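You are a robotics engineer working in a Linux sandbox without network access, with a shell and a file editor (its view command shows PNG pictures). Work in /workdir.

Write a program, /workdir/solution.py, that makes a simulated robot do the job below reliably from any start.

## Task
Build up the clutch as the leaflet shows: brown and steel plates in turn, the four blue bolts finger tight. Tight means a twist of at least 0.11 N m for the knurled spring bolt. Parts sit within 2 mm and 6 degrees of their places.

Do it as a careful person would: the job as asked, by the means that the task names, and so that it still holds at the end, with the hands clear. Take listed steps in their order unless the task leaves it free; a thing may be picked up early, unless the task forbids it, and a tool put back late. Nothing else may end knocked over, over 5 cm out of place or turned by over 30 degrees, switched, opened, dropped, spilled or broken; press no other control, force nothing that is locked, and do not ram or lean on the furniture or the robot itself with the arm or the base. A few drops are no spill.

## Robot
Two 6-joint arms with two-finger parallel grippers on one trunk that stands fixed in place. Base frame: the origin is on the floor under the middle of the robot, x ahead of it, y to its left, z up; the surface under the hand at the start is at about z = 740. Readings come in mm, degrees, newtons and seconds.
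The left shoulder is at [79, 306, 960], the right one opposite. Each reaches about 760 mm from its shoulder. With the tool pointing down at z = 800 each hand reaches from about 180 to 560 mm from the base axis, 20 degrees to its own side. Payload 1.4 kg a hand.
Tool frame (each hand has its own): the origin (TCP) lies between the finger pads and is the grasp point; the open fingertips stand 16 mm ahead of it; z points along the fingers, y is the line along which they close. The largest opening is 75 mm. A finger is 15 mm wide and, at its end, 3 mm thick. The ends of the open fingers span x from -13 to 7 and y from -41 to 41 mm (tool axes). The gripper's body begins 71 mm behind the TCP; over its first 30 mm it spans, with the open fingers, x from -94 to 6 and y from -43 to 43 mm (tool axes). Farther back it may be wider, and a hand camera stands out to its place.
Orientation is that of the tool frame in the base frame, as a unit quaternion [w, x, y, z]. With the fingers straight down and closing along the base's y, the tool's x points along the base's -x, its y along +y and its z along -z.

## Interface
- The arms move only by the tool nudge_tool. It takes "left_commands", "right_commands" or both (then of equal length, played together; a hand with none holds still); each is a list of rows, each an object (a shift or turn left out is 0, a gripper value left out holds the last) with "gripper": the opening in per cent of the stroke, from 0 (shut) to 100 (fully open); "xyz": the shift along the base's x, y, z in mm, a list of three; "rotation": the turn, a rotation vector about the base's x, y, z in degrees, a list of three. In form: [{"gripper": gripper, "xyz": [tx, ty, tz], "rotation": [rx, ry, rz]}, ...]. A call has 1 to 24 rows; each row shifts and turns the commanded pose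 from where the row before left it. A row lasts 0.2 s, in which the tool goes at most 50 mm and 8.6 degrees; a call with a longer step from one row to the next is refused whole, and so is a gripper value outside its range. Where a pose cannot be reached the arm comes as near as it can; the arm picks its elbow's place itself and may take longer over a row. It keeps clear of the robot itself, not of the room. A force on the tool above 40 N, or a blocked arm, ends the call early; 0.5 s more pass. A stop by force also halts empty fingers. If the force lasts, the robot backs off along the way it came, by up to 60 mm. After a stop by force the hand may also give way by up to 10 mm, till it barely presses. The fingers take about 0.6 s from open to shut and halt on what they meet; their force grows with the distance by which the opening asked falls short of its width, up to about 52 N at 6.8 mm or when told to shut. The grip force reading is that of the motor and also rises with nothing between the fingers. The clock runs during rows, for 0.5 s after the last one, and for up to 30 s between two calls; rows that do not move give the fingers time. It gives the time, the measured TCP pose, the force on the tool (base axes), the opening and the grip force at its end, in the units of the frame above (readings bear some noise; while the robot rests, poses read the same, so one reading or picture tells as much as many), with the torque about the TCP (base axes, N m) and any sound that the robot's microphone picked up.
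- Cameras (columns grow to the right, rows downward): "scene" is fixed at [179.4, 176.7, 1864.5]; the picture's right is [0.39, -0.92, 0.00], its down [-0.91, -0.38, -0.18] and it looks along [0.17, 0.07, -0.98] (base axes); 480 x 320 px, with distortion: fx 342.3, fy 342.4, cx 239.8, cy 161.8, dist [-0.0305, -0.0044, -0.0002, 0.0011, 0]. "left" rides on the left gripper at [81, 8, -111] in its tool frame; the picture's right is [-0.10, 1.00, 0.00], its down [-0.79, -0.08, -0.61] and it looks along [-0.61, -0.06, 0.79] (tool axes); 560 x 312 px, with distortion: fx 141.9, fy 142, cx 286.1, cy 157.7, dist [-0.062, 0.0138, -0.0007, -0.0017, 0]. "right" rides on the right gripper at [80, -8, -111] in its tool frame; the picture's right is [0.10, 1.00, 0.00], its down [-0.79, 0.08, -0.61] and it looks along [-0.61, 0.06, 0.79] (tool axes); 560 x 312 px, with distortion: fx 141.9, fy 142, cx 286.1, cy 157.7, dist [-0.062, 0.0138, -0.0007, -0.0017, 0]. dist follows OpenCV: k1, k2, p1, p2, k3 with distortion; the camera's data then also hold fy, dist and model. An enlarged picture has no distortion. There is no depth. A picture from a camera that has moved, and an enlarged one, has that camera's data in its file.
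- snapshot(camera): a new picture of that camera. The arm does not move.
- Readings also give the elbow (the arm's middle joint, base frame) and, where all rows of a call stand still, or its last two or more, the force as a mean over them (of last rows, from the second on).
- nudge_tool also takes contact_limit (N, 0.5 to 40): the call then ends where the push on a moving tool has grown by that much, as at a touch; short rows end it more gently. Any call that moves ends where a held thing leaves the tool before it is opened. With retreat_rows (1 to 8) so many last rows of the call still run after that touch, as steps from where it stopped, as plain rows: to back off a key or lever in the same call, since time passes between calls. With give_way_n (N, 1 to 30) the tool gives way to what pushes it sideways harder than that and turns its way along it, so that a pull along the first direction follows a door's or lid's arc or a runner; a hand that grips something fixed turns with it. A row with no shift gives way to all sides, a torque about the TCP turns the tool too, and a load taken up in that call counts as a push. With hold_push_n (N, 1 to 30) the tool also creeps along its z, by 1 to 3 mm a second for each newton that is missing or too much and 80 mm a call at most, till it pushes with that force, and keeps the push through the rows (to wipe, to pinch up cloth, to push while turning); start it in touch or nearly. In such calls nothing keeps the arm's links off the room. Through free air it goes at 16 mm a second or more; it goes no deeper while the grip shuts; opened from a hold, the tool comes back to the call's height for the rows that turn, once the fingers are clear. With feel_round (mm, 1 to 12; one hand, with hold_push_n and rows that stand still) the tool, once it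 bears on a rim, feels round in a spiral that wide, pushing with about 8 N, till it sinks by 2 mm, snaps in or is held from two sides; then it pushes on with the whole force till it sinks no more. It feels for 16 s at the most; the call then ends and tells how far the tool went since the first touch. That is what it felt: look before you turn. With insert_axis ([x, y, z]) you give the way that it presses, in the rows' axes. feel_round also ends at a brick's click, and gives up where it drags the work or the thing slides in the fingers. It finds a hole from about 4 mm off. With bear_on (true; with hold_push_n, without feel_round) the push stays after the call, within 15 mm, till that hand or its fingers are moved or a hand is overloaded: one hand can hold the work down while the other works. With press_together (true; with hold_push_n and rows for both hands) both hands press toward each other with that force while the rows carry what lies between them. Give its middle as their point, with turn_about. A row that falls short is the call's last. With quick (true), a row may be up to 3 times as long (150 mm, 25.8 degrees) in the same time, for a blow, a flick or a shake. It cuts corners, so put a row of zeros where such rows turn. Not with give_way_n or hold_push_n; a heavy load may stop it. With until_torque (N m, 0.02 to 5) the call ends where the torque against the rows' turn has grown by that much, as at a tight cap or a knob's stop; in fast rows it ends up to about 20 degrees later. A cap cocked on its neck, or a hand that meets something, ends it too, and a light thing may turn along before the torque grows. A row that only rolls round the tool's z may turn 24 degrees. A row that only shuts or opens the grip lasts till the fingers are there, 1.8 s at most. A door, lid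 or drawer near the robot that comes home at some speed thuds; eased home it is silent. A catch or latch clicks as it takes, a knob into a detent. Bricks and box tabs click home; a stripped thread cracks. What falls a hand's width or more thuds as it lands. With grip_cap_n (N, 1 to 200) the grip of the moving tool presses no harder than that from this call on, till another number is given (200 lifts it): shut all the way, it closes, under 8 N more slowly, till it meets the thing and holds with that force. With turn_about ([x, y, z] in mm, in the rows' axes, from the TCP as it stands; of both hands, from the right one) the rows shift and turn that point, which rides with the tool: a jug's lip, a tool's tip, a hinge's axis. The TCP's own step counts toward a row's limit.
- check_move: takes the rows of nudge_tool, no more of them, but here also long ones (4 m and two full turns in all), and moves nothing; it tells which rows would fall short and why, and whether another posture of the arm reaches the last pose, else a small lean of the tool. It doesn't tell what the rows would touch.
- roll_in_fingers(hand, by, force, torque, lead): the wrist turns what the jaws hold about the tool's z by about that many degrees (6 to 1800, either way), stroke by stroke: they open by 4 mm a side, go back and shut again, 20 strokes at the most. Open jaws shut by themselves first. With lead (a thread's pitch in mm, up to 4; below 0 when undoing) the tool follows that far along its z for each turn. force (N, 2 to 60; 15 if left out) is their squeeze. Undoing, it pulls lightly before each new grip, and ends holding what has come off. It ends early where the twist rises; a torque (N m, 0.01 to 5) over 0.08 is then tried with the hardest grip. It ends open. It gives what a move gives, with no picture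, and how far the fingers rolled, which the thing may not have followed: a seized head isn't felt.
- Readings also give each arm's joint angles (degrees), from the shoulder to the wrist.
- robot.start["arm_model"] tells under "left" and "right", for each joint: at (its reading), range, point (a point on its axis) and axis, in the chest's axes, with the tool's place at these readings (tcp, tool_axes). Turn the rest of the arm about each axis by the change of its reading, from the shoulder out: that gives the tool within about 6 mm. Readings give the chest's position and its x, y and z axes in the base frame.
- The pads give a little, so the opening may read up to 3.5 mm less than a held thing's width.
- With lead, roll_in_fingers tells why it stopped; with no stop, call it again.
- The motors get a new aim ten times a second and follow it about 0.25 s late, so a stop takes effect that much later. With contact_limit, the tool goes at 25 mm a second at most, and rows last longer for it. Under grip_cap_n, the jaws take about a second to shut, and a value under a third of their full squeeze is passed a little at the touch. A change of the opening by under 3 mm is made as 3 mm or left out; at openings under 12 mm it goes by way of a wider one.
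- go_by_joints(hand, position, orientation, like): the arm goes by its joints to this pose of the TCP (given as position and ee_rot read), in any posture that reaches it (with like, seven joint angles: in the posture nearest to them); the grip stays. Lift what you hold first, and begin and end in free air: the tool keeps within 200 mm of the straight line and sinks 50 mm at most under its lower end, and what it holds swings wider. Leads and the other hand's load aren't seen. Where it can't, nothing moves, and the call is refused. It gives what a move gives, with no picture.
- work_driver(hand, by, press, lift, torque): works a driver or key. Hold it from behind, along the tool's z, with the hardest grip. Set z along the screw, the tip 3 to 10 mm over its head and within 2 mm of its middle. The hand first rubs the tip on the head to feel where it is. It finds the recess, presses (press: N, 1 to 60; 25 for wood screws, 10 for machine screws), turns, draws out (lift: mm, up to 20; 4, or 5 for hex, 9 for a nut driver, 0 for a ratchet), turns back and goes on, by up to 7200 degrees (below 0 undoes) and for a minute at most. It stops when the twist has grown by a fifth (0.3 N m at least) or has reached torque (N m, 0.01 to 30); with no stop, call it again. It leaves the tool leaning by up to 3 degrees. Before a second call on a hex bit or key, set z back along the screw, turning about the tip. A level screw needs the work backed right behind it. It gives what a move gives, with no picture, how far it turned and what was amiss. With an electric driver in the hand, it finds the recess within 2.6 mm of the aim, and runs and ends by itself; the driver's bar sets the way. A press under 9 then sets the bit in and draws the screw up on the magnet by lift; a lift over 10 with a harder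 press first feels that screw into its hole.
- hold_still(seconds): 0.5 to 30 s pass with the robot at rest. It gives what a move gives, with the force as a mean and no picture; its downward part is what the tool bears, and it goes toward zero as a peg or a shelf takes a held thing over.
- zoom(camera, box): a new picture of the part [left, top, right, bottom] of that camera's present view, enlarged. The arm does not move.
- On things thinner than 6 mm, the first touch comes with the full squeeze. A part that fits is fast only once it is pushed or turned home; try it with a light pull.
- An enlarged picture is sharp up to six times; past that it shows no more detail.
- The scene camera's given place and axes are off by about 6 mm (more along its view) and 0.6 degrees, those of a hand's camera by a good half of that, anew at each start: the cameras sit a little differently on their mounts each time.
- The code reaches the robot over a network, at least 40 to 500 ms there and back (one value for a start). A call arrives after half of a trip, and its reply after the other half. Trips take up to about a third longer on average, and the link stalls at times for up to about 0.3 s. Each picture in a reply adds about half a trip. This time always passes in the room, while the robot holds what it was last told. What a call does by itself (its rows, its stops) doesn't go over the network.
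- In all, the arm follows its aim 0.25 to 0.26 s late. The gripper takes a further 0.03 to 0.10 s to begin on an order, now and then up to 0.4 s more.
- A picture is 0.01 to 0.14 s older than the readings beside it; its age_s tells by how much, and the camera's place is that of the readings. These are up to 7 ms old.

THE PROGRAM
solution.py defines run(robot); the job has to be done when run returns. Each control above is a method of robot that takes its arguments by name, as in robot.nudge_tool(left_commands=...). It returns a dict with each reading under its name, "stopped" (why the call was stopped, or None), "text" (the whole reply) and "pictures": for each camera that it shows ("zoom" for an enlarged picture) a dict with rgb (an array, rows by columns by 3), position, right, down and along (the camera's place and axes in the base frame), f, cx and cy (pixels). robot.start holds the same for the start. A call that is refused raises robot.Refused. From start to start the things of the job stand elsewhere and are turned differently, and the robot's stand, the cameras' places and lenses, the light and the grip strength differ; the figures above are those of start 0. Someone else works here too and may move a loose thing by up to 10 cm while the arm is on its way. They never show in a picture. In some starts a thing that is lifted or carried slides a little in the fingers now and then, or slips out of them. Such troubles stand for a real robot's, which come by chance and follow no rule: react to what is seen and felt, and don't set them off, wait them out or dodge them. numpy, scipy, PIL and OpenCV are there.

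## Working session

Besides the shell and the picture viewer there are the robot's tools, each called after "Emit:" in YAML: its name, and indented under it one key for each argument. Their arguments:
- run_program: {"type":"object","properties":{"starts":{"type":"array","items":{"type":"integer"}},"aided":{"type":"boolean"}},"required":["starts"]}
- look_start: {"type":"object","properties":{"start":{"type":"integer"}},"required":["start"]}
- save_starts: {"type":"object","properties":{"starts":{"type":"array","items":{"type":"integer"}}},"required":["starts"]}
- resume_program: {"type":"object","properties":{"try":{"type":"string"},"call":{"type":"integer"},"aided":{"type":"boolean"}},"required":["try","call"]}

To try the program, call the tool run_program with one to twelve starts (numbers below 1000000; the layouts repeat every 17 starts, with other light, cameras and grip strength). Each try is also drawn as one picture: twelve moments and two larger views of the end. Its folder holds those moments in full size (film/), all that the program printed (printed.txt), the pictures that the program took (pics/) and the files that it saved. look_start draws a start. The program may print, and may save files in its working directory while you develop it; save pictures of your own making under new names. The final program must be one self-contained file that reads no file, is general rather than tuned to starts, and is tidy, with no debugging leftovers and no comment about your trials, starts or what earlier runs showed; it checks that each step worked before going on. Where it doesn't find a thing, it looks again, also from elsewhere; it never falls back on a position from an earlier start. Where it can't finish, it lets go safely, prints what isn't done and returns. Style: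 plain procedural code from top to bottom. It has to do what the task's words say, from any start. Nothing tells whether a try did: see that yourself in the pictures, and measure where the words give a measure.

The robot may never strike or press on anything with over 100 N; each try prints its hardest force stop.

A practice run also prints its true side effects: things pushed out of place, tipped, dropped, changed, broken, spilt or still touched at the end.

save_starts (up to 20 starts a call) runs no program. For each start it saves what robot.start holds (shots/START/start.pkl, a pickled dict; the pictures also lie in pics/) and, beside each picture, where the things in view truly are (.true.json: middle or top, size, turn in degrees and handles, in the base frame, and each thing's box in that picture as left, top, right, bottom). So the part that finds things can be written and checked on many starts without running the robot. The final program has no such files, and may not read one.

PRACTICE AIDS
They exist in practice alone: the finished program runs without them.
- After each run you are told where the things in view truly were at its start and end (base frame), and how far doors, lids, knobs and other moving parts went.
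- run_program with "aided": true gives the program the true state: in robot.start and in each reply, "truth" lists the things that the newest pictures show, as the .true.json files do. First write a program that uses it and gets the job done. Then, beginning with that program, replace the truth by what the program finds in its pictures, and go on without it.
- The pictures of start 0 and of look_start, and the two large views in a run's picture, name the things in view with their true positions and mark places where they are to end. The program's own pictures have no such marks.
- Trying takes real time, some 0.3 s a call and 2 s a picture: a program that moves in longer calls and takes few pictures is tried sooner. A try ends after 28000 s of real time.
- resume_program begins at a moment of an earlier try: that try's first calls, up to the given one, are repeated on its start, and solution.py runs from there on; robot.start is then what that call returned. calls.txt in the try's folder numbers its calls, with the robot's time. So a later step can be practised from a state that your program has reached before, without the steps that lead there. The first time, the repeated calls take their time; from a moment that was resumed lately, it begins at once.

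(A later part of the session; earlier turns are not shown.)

```bash
cd /workdir && sed -n 620,1130p /tmp/final.py
```

```text
#   shape, bare, rough  its edges where it is laid out, anywhere else, and for a first search
#   solids              the tubes that it is made of: inner and outer radius, lower and upper end
#   rest                its height over the table as it is laid out
#   sure                how much of its outline has to show
#   yaws, tilts         the turns that a search tries, and how it may lie after a fall
#   width, gap          its width between the fingers, and how much wider they open on the way in
#   offset, tip, touch  the grip's distance from the axis, and the heights of the fingertips and of the pads' contact
#   headings, period    the hand's turns against the part (first, step), and the period of its turn in the basket
#   loose, pitch        how far it may shift and pivot as it is gripped
#   mouth, need, extra  its height where it first meets its guide, how far below that it is surely guided, and how much
#                       farther it is lowered
#   tolerance, slant    the miss and the tilt that its guide forgives
#   stands              the parts on whose places it can be set down

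def kind_of(name, shape, solids, rest, **more):
    solids = [((0, 0), *solid) for solid in solids]
    return {"name": name, "shape": shape, "rough": shape, "solids": solids, "rest": rest, "sure": 0.7, "period": 0,
            "yaws": (0,), "radius": max(solid[2] for solid in solids), "low": min(solid[3] for solid in solids),
            "top": max(solid[4] for solid in solids), "fallen": False, **more}


def part_of(name, shape, solids, rest, width, tip, touch, mouth, need, **more):
    return {"bare": shape, "width": width, "tip": tip, "touch": touch, "mouth": mouth, "need": need, "gap": 14.0,
            "offset": 0.0, "headings": (0, 5), "loose": 1.0, "pitch": 3.0, "extra": 0.0, "tolerance": 0.9, "stands": [],
            "tilts": (0, 90), "press": 0.0, "squeeze": 200, "slant": 0.0, **kind_of(name, shape, solids, rest, **more)}


PLATE = {"tolerance": 1.3, "stands": ["steel plate", "brown plate"], "tilts": (0, 13, 25, 35, 44)}
RING = {"gap": 11.0, "loose": 0.7, "slant": 8.0, "stands": ["needle bearing"], "tilts": (0, 28, 45)}
KINDS = {kind["name"]: kind for kind in [
    kind_of("basket", basket_shape, [(0, 80, 0, 13), (0, 66, 13, 66)], rest=0.0, period=90, yaws=range(0, 90, 6)),
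    kind_of("green tray", green_tray_shape, [(0, 126, 0, 12)], rest=0.0, period=180, yaws=range(-18, 19, 6), sure=0.6),
    part_of("brown plate", brown_shape, [(47.5, 60, 0, 3)],
            rest=11.0, width=17.5, tip=-1.5, touch=1.5, mouth=54.0, need=-1.0, radius=65, offset=56.25,
            headings=(0, 45), period=45, yaws=range(0, 45, 5), rough=rough_brown_shape, **PLATE),
    part_of("steel plate", steel_shape, [(45, 59, 0, 2)],
            rest=11.0, width=13.1, tip=-1.8, touch=1.0, mouth=52.0, need=-3.0, offset=52.4,
            headings=(15, 30), period=30, yaws=range(0, 30, 5), **PLATE),
    part_of("push rod", standing_rod_shape, [(0, 4, 0, 36)],
            rest=4.0, width=8.0, tip=20.0, touch=28.0, mouth=NUT_TOP, need=4.0, extra=3.0, loose=0.3, bare=rod_shape),
    part_of("pusher", standing_pusher_shape, [(0, 8.4, 0, 6.3), (0, 12.8, 6.3, 8.9), (0, 5.7, 8.9, 21)],
            rest=4.0, width=11.5, tip=11.5, touch=16.0, mouth=42.0, need=2.5, extra=2.0, gap=24.0, loose=0.6,
            bare=pusher_shape, sure=0.75, stands=["pusher"], tilts=(0, 55, 123, 180)),
    part_of("needle bearing", lying_bearing_shape, [(6.4, 12.8, 0, 2.2)],
            rest=11.0, width=25.6, tip=-2.8, touch=1.0, mouth=57.5, need=3.0, extra=3.0,
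            sure=0.86, brass=True, bare=bearing_shape, rough=bearing_shape, **RING),
    part_of("washer", lying_washer_shape, [(6.4, 12.8, 0, 1.5)],
            rest=11.0, width=25.6, tip=-2.8, touch=0.7, mouth=57.5, need=3.0, extra=2.0,
            sure=0.88, brass=False, bare=washer_shape, rough=washer_shape, **RING),
    part_of("pressure plate", red_shape, [(0, 58, 12, 20), (0, 38, 0, 12), (0, 12, 20, 33.8)],
            rest=4.0, width=23.8, tip=23.0, touch=28.5, mouth=POST_TOP, need=25.0, extra=3.0, gap=16.0,
            period=90, yaws=range(0, 90, 10), stands=PLATE["stands"], tilts=(0, 14, 27)),
    part_of("spring", spring_shape, [(0, 8.3, 0, 30.5)],
            rest=2.0, width=16.5, tip=18.0, touch=25.0, mouth=POST_TOP, need=13.0, loose=0.6,
            yaws=range(0, 360, 60), sure=0.66, stands=["pusher"]),
    part_of("bolt", bolt_shape, [(0, 3, -13, 0), (0, 9.9, 0, 10.8)],
            rest=18.4, width=19.7, tip=1.5, touch=6.0, mouth=79.0, need=3.2, loose=0.5, pitch=1.0, tilts=(0, 90, 180)),
]}
SMALL_PARTS = ["push rod", "pusher", "needle bearing", "washer", "spring", "bolt"]
REVERSIBLE = ["push rod", "spring"]
SOCKET_TOPS = {"push rod": 18.0, "needle bearing": 11.0, "washer": 11.0, "bolt": 18.4}

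# The leaflet's steps: the part, its spot in the basket and its height there.  Springs and bolts go in crosswise.
MIDDLE = np.zeros(2)
CROSSWISE = [POSTS[k] for k in (0, 2, 1, 3)]
BOLT_TIGHT = 66.0
STEPS = [(("brown plate", "steel plate")[k % 2], MIDDLE, 29.8 + 4.6 * (k // 2) + 2.7 * (k % 2)) for k in range(7)]
STEPS += [("push rod", MIDDLE, 6.0), ("pusher", MIDDLE, 37.0), ("needle bearing", MIDDLE, 45.7),
          ("washer", MIDDLE, 47.9), ("pressure plate", MIDDLE, 35.0)]
STEPS += [("spring", post, 37.0) for post in CROSSWISE] + [("bolt", post, BOLT_TIGHT) for post in CROSSWISE]


# ---------------------------------------------------------------- moving the arms
# Poses are in the frame of the readings.  That frame is off by millimetres and degrees, so each goal
# comes from a fresh picture and each move is made relative to where the hand reads now.

SIDE_STEP = np.array([0.9, 0.0, -0.8, 0.8, 1.5, 2.0])
REVERSAL = np.array([0.0, -0.8, 0.0, 1.0, 0.0, 0.0])
JOINT_LOW = np.array([-140.0, -80.0, 36.0, -82.0, 10.0, -110.0])
JOINT_HIGH = np.array([165.0, 110.0, 168.0, 82.0, 170.0, 110.0])
STROKE = 75.0
STILL = {"xyz": [0, 0, 0]}
CARRY_HEIGHT = TABLE + 100.0


def camera_pose(picture):
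    axes = np.array([picture["right"], picture["down"], picture["along"]], float).T
    return frame(picture["position"], Rotation.from_matrix(axes).as_matrix())


def take_reading(bot, reply):
    bot["reply"] = reply
    for hand in SIDE:
        w, x, y, z = reply[hand + "_ee_rot"]
        bot["pose"][hand] = frame(reply[hand + "_position"], Rotation.from_quat([x, y, z, w]).as_matrix())
        bot["opening"][hand] = reply[hand + "_opening"]


def connect(robot):
    """What the program knows.  Places are noted as the scene camera sees them; each hand sees them a little shifted.
    "loose" is the point where the part in work left the fingers, till it is seated, set down or gripped again."""
    pictures = robot.start["pictures"]
    bot = {"robot": robot, "lens": pictures, "pose": {"scene": camera_pose(pictures["scene"])}, "opening": {},
           "held": dict.fromkeys(SIDE), "places": {name: [] for name in KINDS},
           "shift": dict.fromkeys(pictures, np.eye(4)), "solids": list(BASKET_SOLIDS), "last shift": {}, "mistaken": [],
           "vacated": [], "failed grips": [], "steps": list(STEPS), "loose": None, "first scene": None}
    take_reading(bot, robot.start)
    bot["given mount"] = {camera: inv(pose) @ camera_pose(pictures[camera]) for camera, pose in bot["pose"].items()}
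    bot["mount"] = dict(bot["given mount"])
    return bot


def tool_rotation(yaw, lean):
    """Fingers down and leaning toward `yaw`, closing level across it."""
    return rot(2, yaw) @ rot(1, -lean) @ np.diag([-1.0, 1.0, -1.0])


def heading_of(T):
    return np.degrees(np.arctan2(-T[0, 1], T[1, 1]))


def raised(T, height, up=(0, 0, 1)):
    return frame(height * np.asarray(up, float)) @ T


def joint_margin(hand, T):
    q = inverse(hand, T)
    return -90.0 if q is None else float(np.minimum(q - JOINT_LOW, JOINT_HIGH - q).min())


def difference(start, end):
    """Shift and rotation vector, in base axes, from one pose to another."""
    return end[:3, 3] - start[:3, 3], Rotation.from_matrix(end[:3, :3] @ start[:3, :3].T).as_rotvec(degrees=True)


def between(start, end, step=36.0):
    """Evenly spaced poses after the start, up to the end."""
    shift, turn = difference(start, end)
    count = int(max(1, np.ceil(np.linalg.norm(shift) / step), np.ceil(np.linalg.norm(turn) / 8.0)))
    return [frame(start[:3, 3] + shift * k / count, exp6(np.r_[0, 0, 0, turn * k / count])[:3, :3] @ start[:3, :3])
            for k in range(1, count + 1)]


def row_from(start, end):
    shift, turn = difference(start, end)
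    return {"xyz": [round(float(v), 3) for v in shift], "rotation": [round(float(v), 4) for v in turn]}


def fell_short(bot):
    """Whether the last call ended early at a row that the arm couldn't reach."""
    return "out of reach" in bot["reply"]["text"]


def play(bot, hand, rows, **options):
    """Plays rows; tells why they were stopped, if they were."""
    for first in range(0, len(rows), 24):
        take_reading(bot, bot["robot"].nudge_tool(**{hand + "_commands": rows[first:first + 24]}, **options))
        if bot["reply"]["stopped"] or fell_short(bot):
            break
    return bot["reply"]["stopped"]


def lose_hold(bot, hand):
    held, bot["held"][hand] = bot["held"][hand], None
    bot["loose"] = apply(inv(bot["shift"][hand]) @ bot["pose"][hand], held["pose"][:3, 3])


def send(bot, hand, rows, **options):
    """Plays rows.  A stop, or a part that is gone from the fingers, ends the attempt."""
    stopped, held = play(bot, hand, rows, **options), bot["held"][hand]
    if held and (bot["opening"][hand] < held["part"]["width"] - 6 or "left the tool" in str(stopped)):
        lose_hold(bot, hand)
        raise RuntimeError(f"the {held['part']['name']} slipped out of the fingers")
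    if stopped:
        raise RuntimeError(f"the {hand} arm stopped: {stopped}")


def grip_row(opening):
    return {"gripper": float(np.clip(100 * opening / STROKE, 0, 100))}


def rows_through(start, legs):
    poses = [start]
    for pose, step in legs:
        poses += between(poses[-1], pose, step)
    return [row_from(*pair) for pair in zip(poses, poses[1:])]


def move(bot, hand, legs, opening=None, rest=1, origin=None):
    """Goes through legs of (pose, mm per row).  A hand that presses on something is short of its aim: `origin` then
    tells where it was last sent."""
    rows = rows_through(bot["pose"][hand] if origin is None else origin, legs) + [STILL] * rest
    if opening is not None:
        rows[0] = {**rows[0], **grip_row(opening)}
    send(bot, hand, rows)
    if np.linalg.norm((bot["pose"][hand] - legs[-1][0])[:3, 3]) > 30:
        raise RuntimeError(f"the {hand} arm fell short of its goal")


def joints_turned(hand, T, turns):
    q = inverse(hand, T)
    return T if q is None else forward(hand, q + turns)


def way_down(hand, goal, height, up=(0, 0, 1)):
    """Legs that always bring each joint to the goal from the same side, so that its friction and play repeat."""
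    top = raised(goal, height, up)
    return [(joints_turned(hand, top, SIDE_STEP), 36), (top, 5), (raised(goal, 4, up), 6), (goal, 2)]


def lift(bot, hand, height, up=(0, 0, 1), origin=None):
    """Straight up, with a lead for the joints that have to reverse against their friction."""
    here = bot["pose"][hand]
    lead = joints_turned(hand, here, REVERSAL)
    move(bot, hand, [(lead, 36), (raised(lead, 16, up), 4), (raised(here, height, up), 12)], origin=origin, rest=2)


def cruise(hand, start, end):
    """Legs along the straight line, kept away from the arm's own base; by the joints where one would come to its
    end."""
    nearest, poses = min(290.0, *[distance_from(hand, T) for T in (start, end)]), []
    for T in between(start, end, 40):
        out = np.r_[T[:2, 3] - shoulder(hand)[:2], 0]
        poses.append(frame(out * max(0.0, nearest / np.linalg.norm(out) - 1)) @ T)
    joints = [inverse(hand, T) for T in (start, end)]
    if min(joint_margin(hand, T) for T in poses) < -1 and all(q is not None for q in joints):
        poses = [forward(hand, q) for q in np.linspace(*joints, len(poses) + 1)[1:]]
        poses = [raised(T, max(0.0, min(start[2, 3], end[2, 3]) - T[2, 3])) for T in poses]
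    return [(T, 48) for T in poses]


def travel(bot, hand, goal, opening=None):
    """Up to carrying height, across, and down to the goal."""
    here, held = bot["pose"][hand], bot["held"][hand]
    height = CARRY_HEIGHT + FINGER_END + (held["part"]["tip"] - held["part"]["low"] if held else 0)
    start, end = [raised(T, max(0.0, height - T[2, 3])) for T in (here, raised(goal, 12))]
    legs = [(start, 36)] + cruise(hand, start, end) if apart(goal, here) > 25 else []
    move(bot, hand, legs + way_down(hand, goal, 12), opening, rest=2)


def park(bot, hand):
    """Takes the hand out to its own side, clear of the work and of the other arm."""
    goal = frame(shoulder(hand) + polar(290, 80 * SIDE[hand], -30), tool_rotation(80 * SIDE[hand], 0))
    if np.linalg.norm((goal - bot["pose"][hand])[:3, 3]) > 40:
        travel(bot, hand, goal)


# ---------------------------------------------------------------- taking pictures

def outline(T, radius, low, high):
    """Points round an upright cylinder at T."""
    return apply(T, [polar(radius, a, z) for a in range(0, 360, 30) for z in (low, high)])


def covering(bot, camera, with_held=True, with_basket=True, others=()):
    """A test that tells which points are behind the camera's own fingers, what they hold, the basket or other
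    things."""
    tool, held = bot["pose"][camera], bot["held"].get(camera)
    eye = (tool @ bot["mount"][camera])[:3, 3]
    opening = max(bot["opening"].get(camera, 0), held["part"]["width"] if held else 0)
    things = [(T, KINDS[name]["solids"]) for name, T in others]
    if held and with_held:
        things.append((tool @ held["pose"], held["part"]["solids"]))
    if with_basket:
        things += [(bot["shift"][camera] @ place, bot["solids"]) for place in bot["places"]["basket"]]

    def hidden(points):
        covered = np.zeros(len(points), bool)
        if camera in SIDE:
            start = apply(inv(tool), eye)
            rays = apply(inv(tool), points) - start
            length = np.linalg.norm(rays, axis=1)[:, None, None]
            along = 65 + np.linspace(0, 1, 30)[None, :, None] * (np.minimum(length - 2, 175) - 65)
            covered = in_fingers(start + along * rays[:, None] / length, opening, 0.7 if with_held else 0.0).any(1)
        for T, solids in things:
            covered |= behind_solids(apply(inv(T), points), apply(inv(T), eye), solids)
        return covered
    return hidden


def pixels_of(bot, camera, points):
    """Where the points lie in the camera's plain picture, and that picture's size."""
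    lens = bot["lens"][camera]
    size = np.array(lens["rgb"].shape[1::-1], float)
    seen = apply(inv(bot["pose"][camera] @ bot["mount"][camera]), points)
    seen = np.c_[np.clip(seen[:, :2] / np.maximum(seen[:, 2:], 20), -0.65 * size / lens["f"], 0.65 * size / lens["f"]),
                 np.ones(len(seen))]
    matrix = np.array([[lens["f"], 0, lens["cx"]], [0, lens["fy"], lens["cy"]], [0, 0, 1]], float)
    return cv2.projectPoints(seen, np.zeros(3), np.zeros(3), matrix,
                             np.array(lens["dist"], float))[0].reshape(-1, 2), size


def enlarged(bot, camera, low, high):
    picture = bot["robot"].zoom(camera=camera, box=[int(round(v)) for v in np.r_[low, high]])["pictures"]["zoom"]
    bot["pose"][camera] = camera_pose(picture) @ inv(bot["given mount"][camera])
    return {"image": picture["rgb"], "f": float(picture["f"]),
            "centre": np.array([picture["cx"], picture["cy"]], float),
            "camera": bot["pose"][camera] @ bot["mount"][camera], "hidden": covering(bot, camera), "slopes": {}}


def look(bot, camera, points):
    """An enlarged picture that takes in these points.  It is taken again while the arm still sways."""
    for again in range(4):
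        if again:
            bot["robot"].hold_still(seconds=0.6)
        pixels, size = pixels_of(bot, camera, points)
        low, high, before = pixels.min(0) - 4, pixels.max(0) + 4, bot["pose"][camera]
        half = size / 2 * np.clip(((high - low) / size).max(), 1 / 6, 0.8)
        middle = np.clip((low + high) / 2, half, size - half)
        view = enlarged(bot, camera, middle - half, middle + half)
        if np.linalg.norm((bot["pose"][camera] - before)[:3, 3]) < 1.3:
            break
    return {**view, "image": softened(view["image"])}


def panorama(bot, camera, points):
    """The sharpest picture of these points, put together from enlarged ones; None if they are out of sight."""
    pixels, size = pixels_of(bot, camera, points)
    fields = np.unique(np.floor(6 * pixels / size), axis=0)
    tiles = [enlarged(bot, camera, field * size / 6, (field + 1) * size / 6)
             for field in fields if 0 <= field.min() <= field.max() < 6]
    if not tiles:
        return None
    f = np.median([tile["f"] for tile in tiles])
    corners = np.array([(corner - tile["centre"]) * f / tile["f"] for tile in tiles for corner in (0, size)])
    centre, (width, height) = -corners.min(0), np.ptp(corners, axis=0).astype(int)
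    image = np.full((height, width, 3), 90, np.uint8)
    for tile in tiles:
        scale = f / tile["f"]
        cv2.warpAffine(np.ascontiguousarray(tile["image"], np.uint8),
                       np.c_[scale * np.eye(2), centre - scale * tile["centre"]], (width, height), image,
                       cv2.INTER_LINEAR, cv2.BORDER_TRANSPARENT)
    return {**tiles[0], "image": image, "f": f, "centre": centre}


def calibrate_mount(bot, hand):
    """Finds where the camera truly sits on the hand, from the open fingers in its picture."""
    tool, given = bot["pose"][hand], bot["given mount"][hand]
    edges = finger_shape(bot["opening"][hand])
    view = look(bot, hand, apply(tool, edges[:, :3]))
    fits = [fit_edges(view, edges, T, (5, 5, 5, 0.15, 0.15, 0.15), (10, 8, 6, 4, 3, 2, 2), tool)
            for farther in (-0.03, 0.0, 0.03)
            for _, T in shifted_poses(view, edges, tool @ frame(-farther * given[:3, 3]), 50, 1)]
    T, share = max(fits, key=lambda fit: fit[1], default=(tool, 0.0))
    if share > 0.45:
        bot["mount"][hand] = inv(T) @ view["camera"]


# ---------------------------------------------------------------- finding things on the table
# A lookout is a hand and the point over which it holds its camera: spread over the table, or round the green tray.

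TABLE_LOOKOUTS = [(BUILDER, (360, 160)), (HELPER, (450, -100)), (BUILDER, (400, 520)), (BUILDER, (550, 120))]
TRAY_LOOKOUTS = [(BUILDER, (0, 0)), (BUILDER, (-30, 0)), (BUILDER, (60, 130)), (BUILDER, (90, -130)),
                 (HELPER, (90, -100)), (BUILDER, (200, 0))]


def middle_of(kind, T):
    return apply(T, [0, 0, (kind["low"] + kind["top"]) / 2])


def spots_round(middle, radius):
    """A grid of points that covers a disc of the table, as far as the arms can work there."""
    steps = np.arange(-radius, radius + 1, 16.0)
    spots = np.array([[x, y, 0] for x in steps
                      for y in steps if np.hypot(x, y) <= radius]) + [middle[0], middle[1], TABLE]
    return spots[(spots[:, 0] > 150) & (spots[:, 0] < 820)]


def cells_of(spots, eye, fineness, widest):
    """Splits the spots till each group looks small from the eye; gives each group's middle and half width."""
    low, high = spots.min(0), spots.max(0)
    middle, half = (low + high) / 2, (high - low).max() / 2 + 8
    if half < np.clip(fineness * np.linalg.norm(eye - middle), 9.0, widest):
        return [(middle, half)]
    side = spots[:, np.argmax(high - low)] < middle[np.argmax(high - low)]
    return cells_of(spots[side], eye, fineness, widest) + cells_of(spots[~side], eye, fineness, widest)


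def proposals(view, kind, shift, spots, attitudes):
    """Poses near the spots where the picture looks like the kind in one of these attitudes over the table, each with
    its likeness."""
    eye, big = view["camera"][:3, 3], kind["radius"] > 30
    detail = 0.5 if not big else 1.5 if kind["fallen"] else 1.0
    height = np.mean([middle_of(kind, attitude)[2] for attitude in attitudes])
    spots = spots[in_picture(view, project(view, apply(shift, spots)))]
    found = []
    for middle, half in cells_of(spots, apply(inv(shift), eye),
                                 *((0.065, 150) if big else (0.12, 42))) if len(spots) else []:
        patch = close_up(view, apply(shift, middle + [0, 0, height]),
                         1.4 * half + kind["radius"] + kind["top"] / 2 + 12, detail)
        for higher in (-14, 0, 14) if big and len(attitudes) == 1 and np.linalg.norm(eye - middle) < 350 else (0,):
            for attitude in attitudes:
                level, turned = shift @ frame(middle + attitude[:3, 3] + [0, 0, higher]), frame(R=attitude[:3, :3])
                edges = kind["rough"](apply(inv(level @ turned), eye))
                for likeness, pose in shifted_poses(patch, edges, level @ turned, 1.4 * half / detail, 4, 1.5):
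                    point, origin = apply(inv(level), [pose[:3, 3], eye])
                    point = origin + (point - origin) * origin[2] / (origin[2] - point[2])
                    if np.abs(point).max() < half + 6 and likeness > 0.08:
                        found.append((likeness, level @ frame(point) @ turned))
    poses = []
    for likeness, T in sorted(found, key=lambda pair: -pair[0]):
        if all(np.linalg.norm((T - other)[:3, 3]) > min(kind["radius"], 22) + 4 for _, other in poses):
            poses.append((likeness, T))
    return poses


def right_metal(view, kind, T):
    """The bearing and the washer are alike but for the bearing's brass, which glare may hide on its face."""
    if "brass" not in kind:
        return True
    wall = near_arc(13, kind["top"] / 2, ANY, apply(inv(T), view["camera"][:3, 3]))
    points = apply(T, np.vstack([arc(radius, kind["top"], ANY, step=3) for radius in (7, 9.5, 12)] + [wall])[:, :3])
    red, _, blue = sample(view["image"], project(view, points)[None])[0].T
    return kind["brass"] == (np.percentile((red - blue) / (red + blue + 20) * ~view["hidden"](points), 85) > 0.13)


def green_inside(view, T):
    """Whether most of the floor of a tray at T is green."""
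    points = apply(T, [[x, y, 4] for x in range(-60, 61, 15) for y in range(-100, 101, 20)])
    red, green, blue = sample(view["image"], project(view, points)[None])[0].T
    return (green > 1.1 * np.maximum(red, blue)).mean() > 0.5


def examine(view, kind, guess):
    """The pose of a kind that may stand near the guess, and the share of its outline that shows there."""
    distance = np.linalg.norm((guess - view["camera"])[:3, 3])
    patch = close_up(view, middle_of(kind, guess), kind["radius"] + kind["top"] / 2 + 14,
                     max(0.3, distance / view["f"]))
    if "tilt" in kind:
        starts = [guess @ flat(0, 0, 0, yaw) for yaw in kind["yaws"]]
        T, share = max([search(patch, kind["shape"], T, resting(T, 4, 0.3, 10), 4, enough=0.8, deep=False)
                        for T in starts], key=lambda fit: fit[1])
    else:
        tilt = 8 if kind["fallen"] else 1.5
        T, share = search(patch, kind["shape"], guess, (8, 8, 5, tilt, tilt, 10), 4, kind["yaws"], 0.88)
    shown = edges_in_view(view, T, visible(view, kind["shape"], T))[0]
    whole = len(shown) > 0.4 * len(kind["shape"](apply(inv(T), view["camera"][:3, 3])))
    likely = green_inside(view, T) if kind["name"] == "green tray" else right_metal(patch, kind, T)
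    return T, share if whole and likely else 0.0


def built_steps(bot):
    return STEPS[:len(STEPS) - len(bot["steps"])]


def wanted(bot, name):
    """How many of a kind should still stand on the table."""
    return 1 if "width" not in KINDS[name] else sum(step[0] == name for step in bot["steps"])


def find(bot, camera, view, names, spots, sought=None):
    """The things of these kinds that the picture shows near the spots, as (name, pose) in the frame of the readings.
    Of the sought kind a doubtful one is given if there is no sure one, unless a closer look has ruled it out."""
    shift, fits = bot["shift"][camera], []
    for name in names:
        upright = [flat(0, 0, KINDS[name]["rest"])]
        for _, guess in proposals(view, KINDS[name], shift, spots,
                                  upright)[:wanted(bot, name) + 4] if wanted(bot, name) else []:
            built_in = any(apart(shift @ place, guess) < 60 for place in bot["places"]["basket"])
            if name == "basket" or not built_in:
                pose, share = examine(view, KINDS[name], guess)
                fits.append((share - KINDS[name]["sure"], name, pose))
    things = []
    for margin, name, pose in sorted(fits, key=lambda fit: -fit[0]):
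        count = sum(other == name for other, _ in things)
        alone = all(apart(pose, T) > 14 or "green tray" in (name, other) for other, T in things)
        ruled_out = any(apart(shift @ T, pose) < 14 for other, T in bot["mistaken"] if other == name)
        worth_a_look = name == sought and margin > -0.2 and not count and not ruled_out
        if alone and count < wanted(bot, name) and (margin > 0 or worth_a_look):
            things.append((name, pose))
    return things


def note(bot, name, place):
    """Keeps a thing's place, in place of an older one near it; the one nearest to the builder comes first."""
    others = [T for T in bot["places"][name] if apart(T, place) > max(14, KINDS[name]["radius"])]
    places = (others + [place])[-wanted(bot, name):]
    bot["places"][name] = sorted(places, key=lambda T: distance_from(BUILDER, T))


def forget(bot, name, place):
    bot["places"][name] = sorted(bot["places"][name], key=lambda T: apart(T, place))[1:]


def rule_out(bot, part, place):
    """Keeps in mind that a part is not to be had at a place."""
    bot["mistaken"].append((part["name"], place))
    if not part["fallen"]:
        forget(bot, part["name"], place)


def survey(bot, camera, names, spots, sought):
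    """Notes where the camera finds things of these kinds."""
    view = panorama(bot, camera, apply(bot["shift"][camera], np.vstack([spots, spots + [0, 0, 60]])))
    if camera == "scene" and not bot["first scene"]:
        bot["first scene"] = view
    for name, pose in find(bot, camera, view, names, spots, sought) if view else []:
        place = inv(bot["shift"][camera]) @ pose
        note(bot, name, flat(*place[:2, 3], TABLE + KINDS[name]["rest"], yaw_of(place)))


def fit_landmark(bot, camera, name, radius, more=np.zeros((0, 3))):
    """A picture of the basket or the green tray, and its pose there; None in place of the pose if it isn't seen."""
    guess = bot["shift"][camera] @ bot["places"][name][0]
    if name == "basket":
        shape, points = partial(basket_shape, solids=bot["solids"]), outline(guess, 62 + radius, 48, 72)
    else:
        shape = near_tray_shape
        points = apply(guess, [[x * (70 + radius), y * (110 + radius), 6] for x in (-1, 0, 1) for y in (-1, 0, 1)])
    view = look(bot, camera, np.vstack([points, more]))
    view["hidden"] = covering(bot, camera, with_basket=name != "basket")
```

```bash
cd /workdir && sed -n 1130,1620p /tmp/final.py
```

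```text
    view["hidden"] = covering(bot, camera, with_basket=name != "basket")
    spread, yaws = (8, 8, 8, 3, 3,
                    3), (0,) if radius < 20 else (0, -5, 5) if radius < 45 else (0, -6, 6, -12, 12, -18, 18)
    pose, share = search(view, shape, guess, spread, radius, yaws, 0.75 if name == "basket" else 0.95)
    tops = [(KINDS[part]["shape"], flat(*spot, height)) for part, spot, height in built_steps(bot)
            if part in ("pressure plate", "bolt")]
    if name == "basket" and tops and share < 0.75:
        start = search(view, partial(shape, tops=tops), guess, spread, radius, yaws, 0.75)[0]
        pose, share = max((pose, share), refit(view, shape, start, spread, first=(4, 3)), key=lambda fit: fit[1])
    shown = in_picture(view, project(view, apply(pose, shape(apply(inv(pose), view["camera"][:3, 3]))[:, :3]))).mean()
    return view, pose if share > 0.55 and shown > (0.4 if share > 0.8 else 0.6) else None


def see_landmark(bot, hand, name, radius, more=np.zeros((0, 3))):
    """Looks at the basket or the green tray, to learn how this hand now sees the room.  Gives the picture, or None."""
    view, pose = fit_landmark(bot, hand, name, radius, more) if bot["places"][name] else (None, None)
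    if pose is None:
        return None
    bot["shift"][hand] = bot["last shift"][hand, name] = pose @ inv(bot["places"][name][0])
    return {**view, "hidden": covering(bot, hand)}


def see_basket(bot, radius, more=np.zeros((0, 3))):
    view = see_landmark(bot, BUILDER, "basket", radius, more) or see_landmark(bot, BUILDER, "basket", 45, more)
    if view is None:
        raise RuntimeError("the basket is lost from sight")
    return view


def watch_from(bot, hand, point, lower=0.0):
    """Brings the hand's camera to where it looks down on a point of the table."""
    park(bot, OTHER[hand])
    heading = np.clip(bearing_of(point, shoulder(hand)), -45, 45)
    distance = np.linalg.norm(point[:2] - shoulder(hand)[:2])
    lean = np.clip((distance - 330) / 8, 0, 25)
    reach = np.clip(distance - 40 - 1.5 * lean, 300, 510)
    travel(bot, hand, frame(shoulder(hand) + polar(reach, heading, -30 - lower), tool_rotation(heading, lean)), 0)


def check_tray(bot):
    """A low scene camera may misplace the shallow green tray, so the builder's camera sets it right against the
    basket."""
    noted = bot["places"]["green tray"][0]
    watch_from(bot, BUILDER, noted[:2, 3])
    pose = fit_landmark(bot, BUILDER, "green tray", 70)[1] if see_landmark(bot, BUILDER, "basket", 45) else None
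    if pose is not None:
        seen = inv(bot["shift"][BUILDER]) @ pose
        if apart(seen, noted) > 4 or abs(yaw_of(inv(noted) @ seen)) > 1.5:
            bot["places"]["green tray"] = [flat(*seen[:2, 3], TABLE, yaw_of(seen))]


def survey_table(bot, name):
    """Looks for the large things, with the scene camera and then with the hands, till one of this kind is found."""
    spots = spots_round((480, 0), 800)
    for hand in SIDE:
        park(bot, hand)
    for camera, point in [("scene", None)] + TABLE_LOOKOUTS:
        names = [other
                 for other in KINDS if other not in SMALL_PARTS and len(bot["places"][other]) < wanted(bot, other)]
        if camera in SIDE:
            watch_from(bot, camera, np.array(point, float))
            see_landmark(bot, camera, "basket", 45)
        survey(bot, camera, names, spots if point is None else spots_round(point, 330),
               name if "width" in KINDS[name] else None)
        if camera == "scene" and "green tray" in names and bot["places"]["green tray"] and bot["places"]["basket"]:
            check_tray(bot)
        if bot["places"][name]:
            return


def survey_tray(bot, name):
    """Looks for the small parts on and round the green tray, from one side after another, till one of this kind is
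    found."""
    for hand, aside in TRAY_LOOKOUTS:
        middle = locate(bot, "green tray")[:2, 3]
        watch_from(bot, hand, middle + aside)
        tray_gone = not see_landmark(bot, hand, "green tray", 45) and see_landmark(bot, hand, "basket", 45)
        names = SMALL_PARTS + ["green tray"] * bool(tray_gone)
        survey(bot, hand, names, spots_round(middle + np.array([40, 0]), 290 if any(aside) else 230), name)
        if bot["places"][name]:
            return


def survey_for(bot, name):
    """The places of the things of this kind; they are looked for if none is known."""
    if not bot["places"][name]:
        (survey_tray if name in SMALL_PARTS else survey_table)(bot, name)
    return bot["places"][name]


def locate(bot, name):
    """The place of the nearest thing of this kind."""
    if not survey_for(bot, name):
        raise RuntimeError(f"no {name} is to be seen")
    return bot["places"][name][0]


def check_landmarks(bot):
    """The scene camera tells whether the basket or the green tray has been moved.  It can't tell distances along its
    view."""
    for hand in SIDE:
        park(bot, hand)
    for name in [name for name in ("basket", "green tray") if bot["places"][name]]:
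        old, eye, seen = bot["places"][name][0], bot["pose"]["scene"][:3, 3], fit_landmark(bot, "scene", name, 110)[1]
        if seen is not None:
            ray = (seen[:3, 3] - eye) / np.linalg.norm(seen[:3, 3] - eye)
            if np.linalg.norm(np.cross(old[:3, 3] - eye, ray)) > 14 or abs(yaw_of(inv(old) @ seen)) > 6:
                bot["places"][name] = [flat(*(eye + ray * (TABLE - eye[2]) / ray[2]), yaw_of(seen))]
                bot["last shift"] = {}
                bot["shift"].update(dict.fromkeys(SIDE, np.eye(4)))


# ---------------------------------------------------------------- finding a part that has fallen

METAL = [0.5 * NOT_GREEN, 0.4 * PALE, -0.4 * LIGHT]
ROD_GLEAM = [((0, 0), 0, 2.9, 0.4, 35.6)]
BOLT_BODY = [((0, 0), 0, 2.85, -12.2, 0), ((0, 0), 0, 9.9, 0, 10.5)]
TUMBLED_SHAPES = {
    "push rod": [partial(turned_shape, solids=KINDS["push rod"]["solids"], colours=[colour]) for colour in METAL[:2]]
    + [partial(turned_shape, solids=ROD_GLEAM, colours=[0.4 * LIGHT])],
    "pusher": [partial(turned_shape, solids=KINDS["pusher"]["solids"], colours=[colour] * 3) for colour in METAL],
    "spring": [partial(spring_shape, lying=True)],
    "bolt": [partial(turned_shape, solids=BOLT_BODY, colours=[ANY, 0.5 * BLUE])]}
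STRIKING = ["brown plate", "steel plate", "pressure plate", "spring", "bolt"]


def lowest_of(part, T):
    return min(outline(T, outer, low, high)[:, 2].min() for _, _, outer, low, high in part["solids"])


def fallen_parts(name, tilt):
    """How a part is gripped that lies on a floor with this tilt, once for each way in which it may stand out from it.
    press: how far the fingertips are sent into the floor, so that they surely get under the part's middle."""
    tip, radius = KINDS[name]["tip"], KINDS[name]["radius"]
    part = {**KINDS[name], "fallen": True, "loose": 1.5, "pitch": 6.0, "gap": 12.0, "press": max(-tip, 7 - radius, 0.5),
            "tip": max(0.0, tip)}
    if name in TUMBLED_SHAPES:
        part["tilt"] = tilt
    if name == "pusher" and tilt > 90:
        part.update(width=25.6, tip=3.0, touch=7.6)
    if tilt == 0 or name not in TUMBLED_SHAPES:
        return [{**part, "shape": part["bare"], "rough": part["bare"] if name in SMALL_PARTS else part["rough"]}]
    return [{**part, "shape": shape, "rough": shape} for shape in TUMBLED_SHAPES[name]]


def attitudes_of(part, tilt, floor):
    """The poses of a part with this tilt that rests on a floor, with its middle over the origin."""
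    directions = range(0, 360, 45 if tilt < 20 else 20) if tilt % 180 else (0,)
    poses = [frame(R=rot(2, direction) @ rot(1, tilt)) @ frame(-middle_of(part, np.eye(4))) for direction in directions]
    return [raised(T, floor - lowest_of(part, T)) for T in poses]


def same_attitude(name, A, B):
    cosine = A[:3, 2] @ B[:3, 2]
    return (abs(cosine) if name in REVERSIBLE else cosine) > 0.94


def accounted_for(bot, eye, part, place):
    """Whether what an eye sees at this place is a thing that stands where it was laid out or built in."""
    small, ray = part["name"] in SMALL_PARTS, middle_of(part, place) - eye
    known = [(name, T) for name in KINDS for T in bot["places"][name] if "width" in KINDS[name]]
    known += [(name, locate(bot, "basket") @ flat(*spot, height)) for name, spot, height in built_steps(bot)]
    misses = [np.linalg.norm(np.cross(middle_of(KINDS[name], T) - eye, ray)) for name, T in known
              if (name in SMALL_PARTS) == small]
    return min(misses, default=np.inf) / np.linalg.norm(ray) < (10 if small else 28 * (tilt_of(place) < 9))


def right_colour(view, part, pose):
    """Tells bare steel from the trays' rails and sockets, and a bolt's blue top from its underside with the shank."""
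    if part["name"] == "bolt":
        points = outline(pose, 2, 9, 10.8) if tilt_of(pose) < 50 else outline(pose, 7, 3, 8)
        red, _, blue = sample(view["image"], project(view, points)[None])[0].astype(float).T
        return (blue > 1.3 * red).mean() > (0.8 if tilt_of(pose) < 50 else 0.5)
    if part["name"] not in ("push rod", "pusher", "washer"):
        return True
    points = np.vstack([outline(pose, (inner + outer) / 2, 0.2 * low + 0.8 * high, (low + high) / 2)
                        for _, inner, outer, low, high in part["solids"]])
    colours = sample(view["image"], project(view, points)[None])[0].astype(float)
    return ((np.ptp(colours, axis=1) < 0.22 * colours.max(1) + 4) & (colours.max(1) > 55)
            & ~view["hidden"](points)).mean() > 0.7


def on_its_floor(part, place, eye, floor):
    """The place of a tumbled part, moved along the line of sight till it rests on a floor of about this height."""
    place = with_tilt(place, np.array([0, 0, 1.0]), part["tilt"])
    ray, lowest = middle_of(part, place) - eye, lowest_of(part, place) - TABLE
    return frame(ray * (np.clip(lowest, floor - 2 - 0.4 * floor, 1.3 * floor) - lowest) / ray[2]) @ place


def find_fallen(bot, camera, view, name, spots):
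    """What looks like parts of this kind that lie about near the spots, as (rating, part, place), the likeliest
    first."""
    back, found = inv(bot["shift"][camera]), []
    eye = apply(back, view["camera"][:3, 3])
    on_basket = np.linalg.norm(spots[:, :2] - locate(bot, "basket")[:2, 3], axis=1) < 66
    for floor, where in [(3, spots[~on_basket])] + [(48, spots[on_basket])] * (name in STRIKING):
        for tilt in KINDS[name]["tilts"]:
            for part in fallen_parts(name, tilt):
                guesses = [T for _, T in proposals(view, part, bot["shift"][camera], where,
                                                   attitudes_of(part, tilt, floor))
                           if np.linalg.norm((where - middle_of(part, back @ T))[:, :2], axis=1).min() < 18]
                for guess in [T for T in guesses
                              if not accounted_for(bot, eye, part, back @ T) and right_colour(view, part, T)][:3]:
                    pose, share = examine(view, part, guess)
                    if 0.2 < share < 0.8:
                        pose, share = max((pose, share), examine(view, part, pose), key=lambda fit: fit[1])
                    place = back @ pose
                    astray = max(0.0, abs(lowest_of(part, place) - TABLE - floor - 2) - 8)
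                    leaning = abs(wrap(tilt_of(place), 90)) > 12
                    if not accounted_for(bot, eye, part,
                                         place) and right_colour(view, part, pose) and abs(tilt_of(place) - tilt) < 32:
                        place = on_its_floor(part, place, eye, floor) if name in TUMBLED_SHAPES else place
                        found.append((share - 0.03 * astray - 0.07 * leaning, part, place))
    found.sort(key=lambda entry: -entry[0])
    return [entry for entry in found if entry[0] > 0.4]


def changed(bot, view, spots):
    """Which spots the scene camera doesn't see, or sees otherwise than at first."""
    square = np.array([[x, y, 8.0] for x in range(-20, 21) for y in range(-20, 21)])
    first, now = [np.log(sample(softened(seen["image"]), project(seen, spots[:, None] + square)) + 20)
                  for seen in (bot["first scene"], view)]
    ratio = (now - first - np.median(now - first, axis=1, keepdims=True))[:, np.abs(square).max(1) <= 10]
    return ((np.abs(ratio).max(2) > 0.15).mean(1) > 0.08) | view["hidden"](spots + [0, 0, 8])


def seek_fallen(bot, name, points, radius):
    """Looks round these points for a part that lies about: with the scene camera, then with the hands from one side
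    after another.  Gives the part and its place."""
    for hand in SIDE:
        park(bot, hand)
    spots = spots_round(np.mean(points, axis=0), 500)
    spots = spots[np.linalg.norm(spots[:, None, :2] - points, axis=2).min(1) < radius]
    camera, view, found = "scene", panorama(bot, "scene", spots), []
    if view and name in SMALL_PARTS and radius < 300:
        spots = spots[changed(bot, view, spots)]
    for point in [None] + [point + aside for aside in [(0, 0), (40, 110), (40, -110)] for point in points]:
        if point is not None:
            camera = BUILDER if distance_from(BUILDER, flat(*point, 0)) < 640 else HELPER
            watch_from(bot, camera, point)
            if not see_landmark(bot, camera, "basket", 45):
                see_landmark(bot, camera, "green tray", 45)
            view = panorama(bot, camera, apply(bot["shift"][camera], spots)) if len(spots) else None
        for rating, part, place in find_fallen(bot, camera, view, name, spots) if view else []:
            doubt = 0.15 * sum(other == name and apart(T, place) < 14 for other, T in bot["mistaken"])
            found.append((rating - doubt - np.linalg.norm(place[:2, 3] - points, axis=1).min() / 2500, part, place))
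        found.sort(key=lambda entry: -entry[0])
        if found and found[0][0] > (0.55 if name == "spring" else 0.68):
            break
    if not found or found[0][0] < 0.38:
        raise RuntimeError(f"the {name} is not to be found")
    return found[0][1:]


def whereabouts(bot, name, troubles):
    """The next part of this kind and its place.  One that has left the fingers has to be found before any other is
    taken."""
    if bot["loose"] is not None:
        return seek_fallen(bot, name, bot["loose"][None, :2], min(170 + 25 * troubles, 320))
    if survey_for(bot, name):
        return KINDS[name], bot["places"][name][0]
    last_seen = [T for other, T in bot["vacated"] + bot["mistaken"] if other == name][-2:]
    return seek_fallen(bot, name,
                       np.array([T[:2, 3] for T in last_seen + bot["places"]["green tray"] + [locate(bot, "basket")]]),
                       200)


# ---------------------------------------------------------------- choosing a grip
# A site is where a part is taken or set: the part's pose there, the things round it, and how wide the fingers open.
# A target is where a part first meets its guide or its ground, the landmark to steer by, and how far to go on.

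BLADE = np.c_[[FINGER_FRONT] * 2 + FINGER_BACK[::-1], np.zeros(7), [FINGER_DEPTHS[0], FINGER_END] + FINGER_DEPTHS[::-1]]
FINGERTIPS = {"tip": 0.0, "touch": 3.5, "offset": 0.0}
BODY_FACE = np.array([-44.0, 0.0, -71.0])
BODY_RADIUS = 50.0
BODY_RIM = np.array([BODY_FACE + polar(BODY_RADIUS, a, z) for a in range(0, 360, 30) for z in (0, -30)])
CAMERA_BODY = np.array([89.0, 0.0, -122.0])
CAMERA_LENS = np.array([81.0, 0.0, -111.0])
TRUNK_FRONT = 195.0
OUT_OF_REACH = 500.0
EASY_REACH = 635.0
FLOOR_LEANS = range(-35, 50, 7)
LANE = (0, 55, 105)


def grasp_pose(part, heading, lean, side=1):
    """The tool's pose in the part's frame, with the middle of the pads' level chord on the part."""
    R = tool_rotation(heading, lean)
    outward, height = (BLADE @ R.T @ np.c_[polar(1, heading), [0, 0, 1]]).T
    lowest = height.argmin()
    level = height[lowest] + part["touch"] - part["tip"]
    middle = (np.interp(level, height[lowest::-1], outward[lowest::-1])
              + np.interp(level, height[lowest:], outward[lowest:])) / 2
    return frame(polar(side * part["offset"], heading + 90) - polar(middle, heading, height[lowest] - part["tip"]), R)


def fingertips(T, opening):
    """The corners of the fingers' ends."""
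    return apply(T, [[x, side * (opening / 2 + 2), FINGER_END] for x in BLADE[1:3, 0] for side in (1, -1)])


def solid_points(T, solids):
    """Points on a thing's tubes."""
    points = [polar(outer, a, z) + [*centre, 0] for centre, _, outer, low, high in solids
              for a in np.arange(0, 360, max(5, 170 / outer)) for z in np.arange(high, low, -6)]
    return apply(T, np.reshape(points, (-1, 3)))


def site_at(bot, hand, place, opening, things=(), **more):
    """The site at a place.  In the way are the basket, the green tray's rim and empty sockets, and the given things."""
    shift = bot["shift"][hand]
    solids = [(T, KINDS[name]["solids"]) for name, T in things]
    solids += [(flat(*T[:2, 3], TABLE), [((0, 0), 0, 8.5, 6, SOCKET_TOPS[name])]) for name, T in bot["vacated"]
               if name in SOCKET_TOPS]
    points = [solid_points(T, tubes) for T, tubes in solids if 8 < apart(T, place) < 190]
    points += [apply(T, tray_outline(67, 107, 12, 12, ANY, np.zeros(3))[:, :3]) for T in bot["places"]["green tray"]]
    points = np.vstack(points + [solid_points(locate(bot, "basket"), bot["solids"] + KINDS["basket"]["solids"][:1])])
    return {"pose": shift @ place, "back": inv(shift), "opening": opening, "rails": False, "floor": 0.0, "screens": [],
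            "failed": [], "hover": [],
            "obstacles": apply(shift, points[np.linalg.norm(points - place[:3, 3], axis=1) < 190]), **more}


def source_site(bot, hand, part, place, things):
    """Plates lie on rails that run away from the robot, so the fingers have to close across them."""
    shift = bot["shift"][hand]
    return site_at(bot, hand, place, part["width"] + part["gap"], things,
                   rails=part["offset"] > 0 and tilt_of(place) < 8,
                   floor=lowest_of(part, place) if part["fallen"] else 0.0,
                   marks=part_outline(part, shift @ place, 2),
                   screens=[(shift @ T, KINDS[name]["solids"]) for name, T in things
                            if 8 < apart(T, place) < 130 and name in SMALL_PARTS],
                   failed=[shift @ T for T in bot["failed grips"] if apart(T, place) < part["radius"] + 25],
                   hover=[T for T in [bot["pose"][hand]] if apart(T, shift @ place) < part["offset"] + 35])


def target_site(bot, hand, part, target):
    site = site_at(bot, hand, target["place"] @ flat(0, 0, -max(0, target["need"]) - target["extra"]),
                   part["width"] + 3, rails=target["rails"])
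    return {**site, "obstacles": np.zeros((0, 3))} if part["offset"] else site


def sink_of(site, T):
    """How far the open fingers reach under the floor on which a fallen part lies."""
    return site["floor"] - fingertips(site["back"] @ T, site["opening"])[:, 2].min()


def reach_cost(hand, T):
    """How awkward a tool pose is, counting the lift from it."""
    if abs(wrap(heading_of(T) - bearing_of(T[:3, 3], shoulder(hand)))) > 95:
        return np.inf
    margin = min(joint_margin(hand, T), joint_margin(hand, raised(T, max(30.0, CARRY_HEIGHT + 25 - T[2, 3]))))
    if margin < 0:
        return np.inf
    q = inverse(hand, T)
    front = min(apply(T, CAMERA_BODY)[0], apply(T, BODY_RIM)[:, 0].min() + 5)
    return (0.5 * abs(q[5]) + abs(q[4] - 90) + 10 * max(0.0, TRUNK_FRONT - front) + 4 * max(0.0, 70 - q[2])
            + 100 * max(0.0, 4 - margin))


def site_cost(hand, T, site):
    """How awkward a tool pose is at a site, with how near the hand and its camera come to other things."""
    cost, placed_tool = reach_cost(hand, T), site["back"] @ T
    if cost > OUT_OF_REACH:
        return np.inf
    sink = max(0.0, sink_of(site, T))
    underside = min(apply(placed_tool, CAMERA_BODY)[2] - 18, apply(placed_tool, BODY_RIM)[:, 2].min())
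    if sink > 8 or underside + sink < TABLE + 17:
        return np.inf
    points = apply(inv(T), site["obstacles"])
    body = np.maximum(np.hypot(*(points - BODY_FACE)[:, :2].T) - BODY_RADIUS, points[:, 2] - BODY_FACE[2])
    clearance = np.minimum(np.linalg.norm(points - CAMERA_BODY, axis=1) - 18, body - 3).min(initial=99)
    points = points[in_fingers(points, site["opening"], 5)]
    cost += sum(more for margin, more in ((0.5, 150), (2, 40), (3.5, 20), (5, 10))
                if clearance < margin or in_fingers(points, site["opening"], margin).any())
    cost += sum(120 * behind_solids(apply(inv(pose), site["marks"]), apply(inv(pose) @ T, CAMERA_LENS), solids).mean()
                for pose, solids in site["screens"])
    cost += sum(110 * np.exp(-apart(failed, T) / 60 - angle_between(failed, T) / 45) for failed in site["failed"])
    cost += sum(np.clip(0.5 * angle_between(hover, T) - 7, 0, 30) for hover in site["hover"])
    cost += 6 * max(0.0, TABLE + 12 - fingertips(placed_tool, 0)[:, 2].min() - sink) * (site["floor"] > 0)
    return cost + 15 * sink + 8 * site["rails"] * max(0.0, abs(wrap(heading_of(placed_tool), 180)) - 25)


def turn_costs(hand, site, grasp, step):
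    return {turn: site_cost(hand, site["pose"] @ flat(0, 0, 0, turn) @ grasp, site) for turn in range(0, 360, step)}


def plan_grasp(bot, hand, part, place, things, target):
    """The easiest grip with which the hand can take the part at its place and set it at the target, or None."""
    first, step = part["headings"]
    either_end = part["name"] in REVERSIBLE and tilt_of(place) > 60
    ends = [place, place @ frame((0, 0, part["top"]), rot(0, 180))] if either_end else [place]
    sources = [source_site(bot, hand, part, end, things) for end in ends]
    goal, plans = target_site(bot, hand, part, target), []
    for lean, side in [(lean, side) for lean in range(8, 57, 4) for side in ((1, -1) if part["offset"] else (1,))]:
        grasp = grasp_pose(part, first, lean, side)
        setting = turn_costs(hand, goal, grasp, step)
        for k, source in enumerate(sources) if min(setting.values()) < OUT_OF_REACH else ():
            for turn, cost in turn_costs(hand, source, grasp, step).items():
                cost += min(setting[other % 360] for other in range(turn, turn + 360, part["period"] or step))
                plans.append((cost + lean, lean, side, first + turn, k))
    cost, lean, side, heading, k = min(plans, default=[np.inf] * 5)
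    if cost > OUT_OF_REACH + 150 * part["fallen"]:
        return None
    return {"cost": cost, "hand": hand, "part": part, "site": sources[k], "target": target,
            "grasp": grasp_pose(part, heading, lean, side),
            "pivot": polar(side * part["offset"], heading + 90, part["touch"])}


def basket_target(bot, part, spot):
    return {"place": locate(bot, "basket") @ flat(*spot, part["mouth"]), "landmark": "basket", "need": part["need"],
            "extra": part["extra"], "tolerance": part["tolerance"], "rails": False, "guided": True}


def landmark_for(bot, place):
    """The basket or the green tray, whichever stands nearer to a place."""
    return min([name for name in ("basket", "green tray") if bot["places"][name]],
               key=lambda name: apart(bot["places"][name][0], place))


def noted_parts(bot):
    return [(name, T) for name in KINDS if "width" in KINDS[name] for T in bot["places"][name]]


def free_places(bot, names):
    """Where parts of these kinds were taken away and nothing stands now, by kinds and the nearest first."""
    return [T for name in names
            for other, T in sorted(bot["vacated"], key=lambda entry: distance_from(BUILDER, entry[1]))
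            if other == name and all(apart(T, taken) > KINDS[name]["radius"] + 12 for _, taken in noted_parts(bot))]


def stands_for(bot, part, names):
    """Targets for setting a part down upright.  The pressure plate is narrower underneath than the rails are long."""
    places = [flat(*T[:3, 3]) @ (flat(-20, 0, 0, 45) if part["name"] == "pressure plate" else np.eye(4))
              for T in free_places(bot, names)]
    return [{"place": T, "landmark": landmark_for(bot, T), "need": -5.0, "extra": 3.5, "tolerance": 3.5,
             "rails": part["offset"] > 0, "guided": False} for T in places]


def clearings(bot):
    """Places with a bare floor: the lane between the brown plates' rails, and where pusher and springs stood."""
    rails = [T[:2, 3] for name, T in bot["vacated"] if name == "brown plate"]
    lane = [flat(*(np.min(rails, axis=0) + np.max(rails, axis=0)) / 2 - [nearer, 0], TABLE + 4)
            for nearer in LANE if len(rails) > 3]
    return lane + [flat(*T[:2, 3], TABLE + 4) for T in free_places(bot, ["pusher", "spring"])[:3]]


def floor_costs(bot, hand):
    """How awkward it is to touch the floor, by clearing, heading and lean.  Only the lane is roomy."""
    sites = [site_at(bot, hand, place, 36.0, noted_parts(bot)) for place in clearings(bot)]
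    costs = {(k, heading, lean): site_cost(hand, site["pose"] @ grasp_pose(FINGERTIPS, heading, lean), site)
             + 60 * (k >= len(LANE)) + 5 * k
             for k, site in enumerate(sites) for heading in range(0, 360, 15) for lean in FLOOR_LEANS}
    return {key: cost for key, cost in costs.items() if cost < OUT_OF_REACH}


def plan_laying(part, axis, costs, builder_costs):
    """Where and how to lay down a part whose axis points this way in the hand, so that the builder can take it again
    for the basket: the pusher upright, the others on their sides.  Gives (cost, clearing, heading, lean)."""
    options, on_side = [(np.inf, 0, 0, 0)], part["name"] in REVERSIBLE + ["bolt"]
    for lean in FLOOR_LEANS:
        pointing = tool_rotation(0, lean) @ axis
        tilt, turn = np.degrees(np.arccos(np.clip(pointing[2], -1, 1))), 15 * round(bearing_of(pointing) / 15)
        for (k, heading, _), cost in [entry for entry in costs.items() if entry[0][2] == lean]:
            ends = [(k, (heading + turn + end) % 360, FLOOR_LEANS[0])
                    for end in (0, 180 * (part["name"] in REVERSIBLE))]
            onward = min(builder_costs.get(key, 400.0) for key in ends) if on_side else 0.0
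            options.append((cost + onward + 6 * abs(tilt - 90 * on_side), k, heading, lean))
    return min(options)


def plan_turning(bot, hand, part, place, things):
    """The easiest grip, across it or by its ends, to take a fallen small part to a clearing, or None."""
    costs, builder_costs = floor_costs(bot, hand), floor_costs(bot, BUILDER)
    along, tilt, plans = bearing_of(place[:3, 2]), tilt_of(place), []
    grips = [(part, [along, along + 180] if 15 < tilt < 165 else range(0, 360, 15))]
    if abs(tilt - 90) < 12 and part["name"] != "pusher":
        ends = {"width": part["top"] - part["low"], "touch": (part["top"] + part["low"]) / 2, "squeeze": 15}
        grips.append(({**part, **ends}, [along + 90, along - 90]))
    for gripped, headings in grips:
        site, point = source_site(bot, hand, gripped, place, things), apply(place, [0, 0, gripped["touch"]])
        depth = {"tip": -np.clip(point[2] - site["floor"], 1.0, part["radius"] + 1), "touch": 0.0, "offset": 0.0}
        for lean, heading in [(lean, heading) for lean in FLOOR_LEANS for heading in headings]:
            grasp = inv(place) @ frame(point) @ grasp_pose(depth, heading, lean)
            cost = site_cost(hand, site["pose"] @ grasp, site)
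            cost += 2 * max(0, 7 - lean) + 0.5 * lean + 40 * (gripped is not part)
            if cost < OUT_OF_REACH:
                plans.append({"cost": cost + plan_laying(part, grasp[2, :3], costs, builder_costs)[0], "hand": hand,
                              "part": gripped, "site": site, "target": None, "grasp": grasp,
                              "pivot": np.array([0, 0, gripped["touch"]])})
    return min([plan for plan in plans if plan["cost"] < np.inf], key=lambda plan: plan["cost"], default=None)
```

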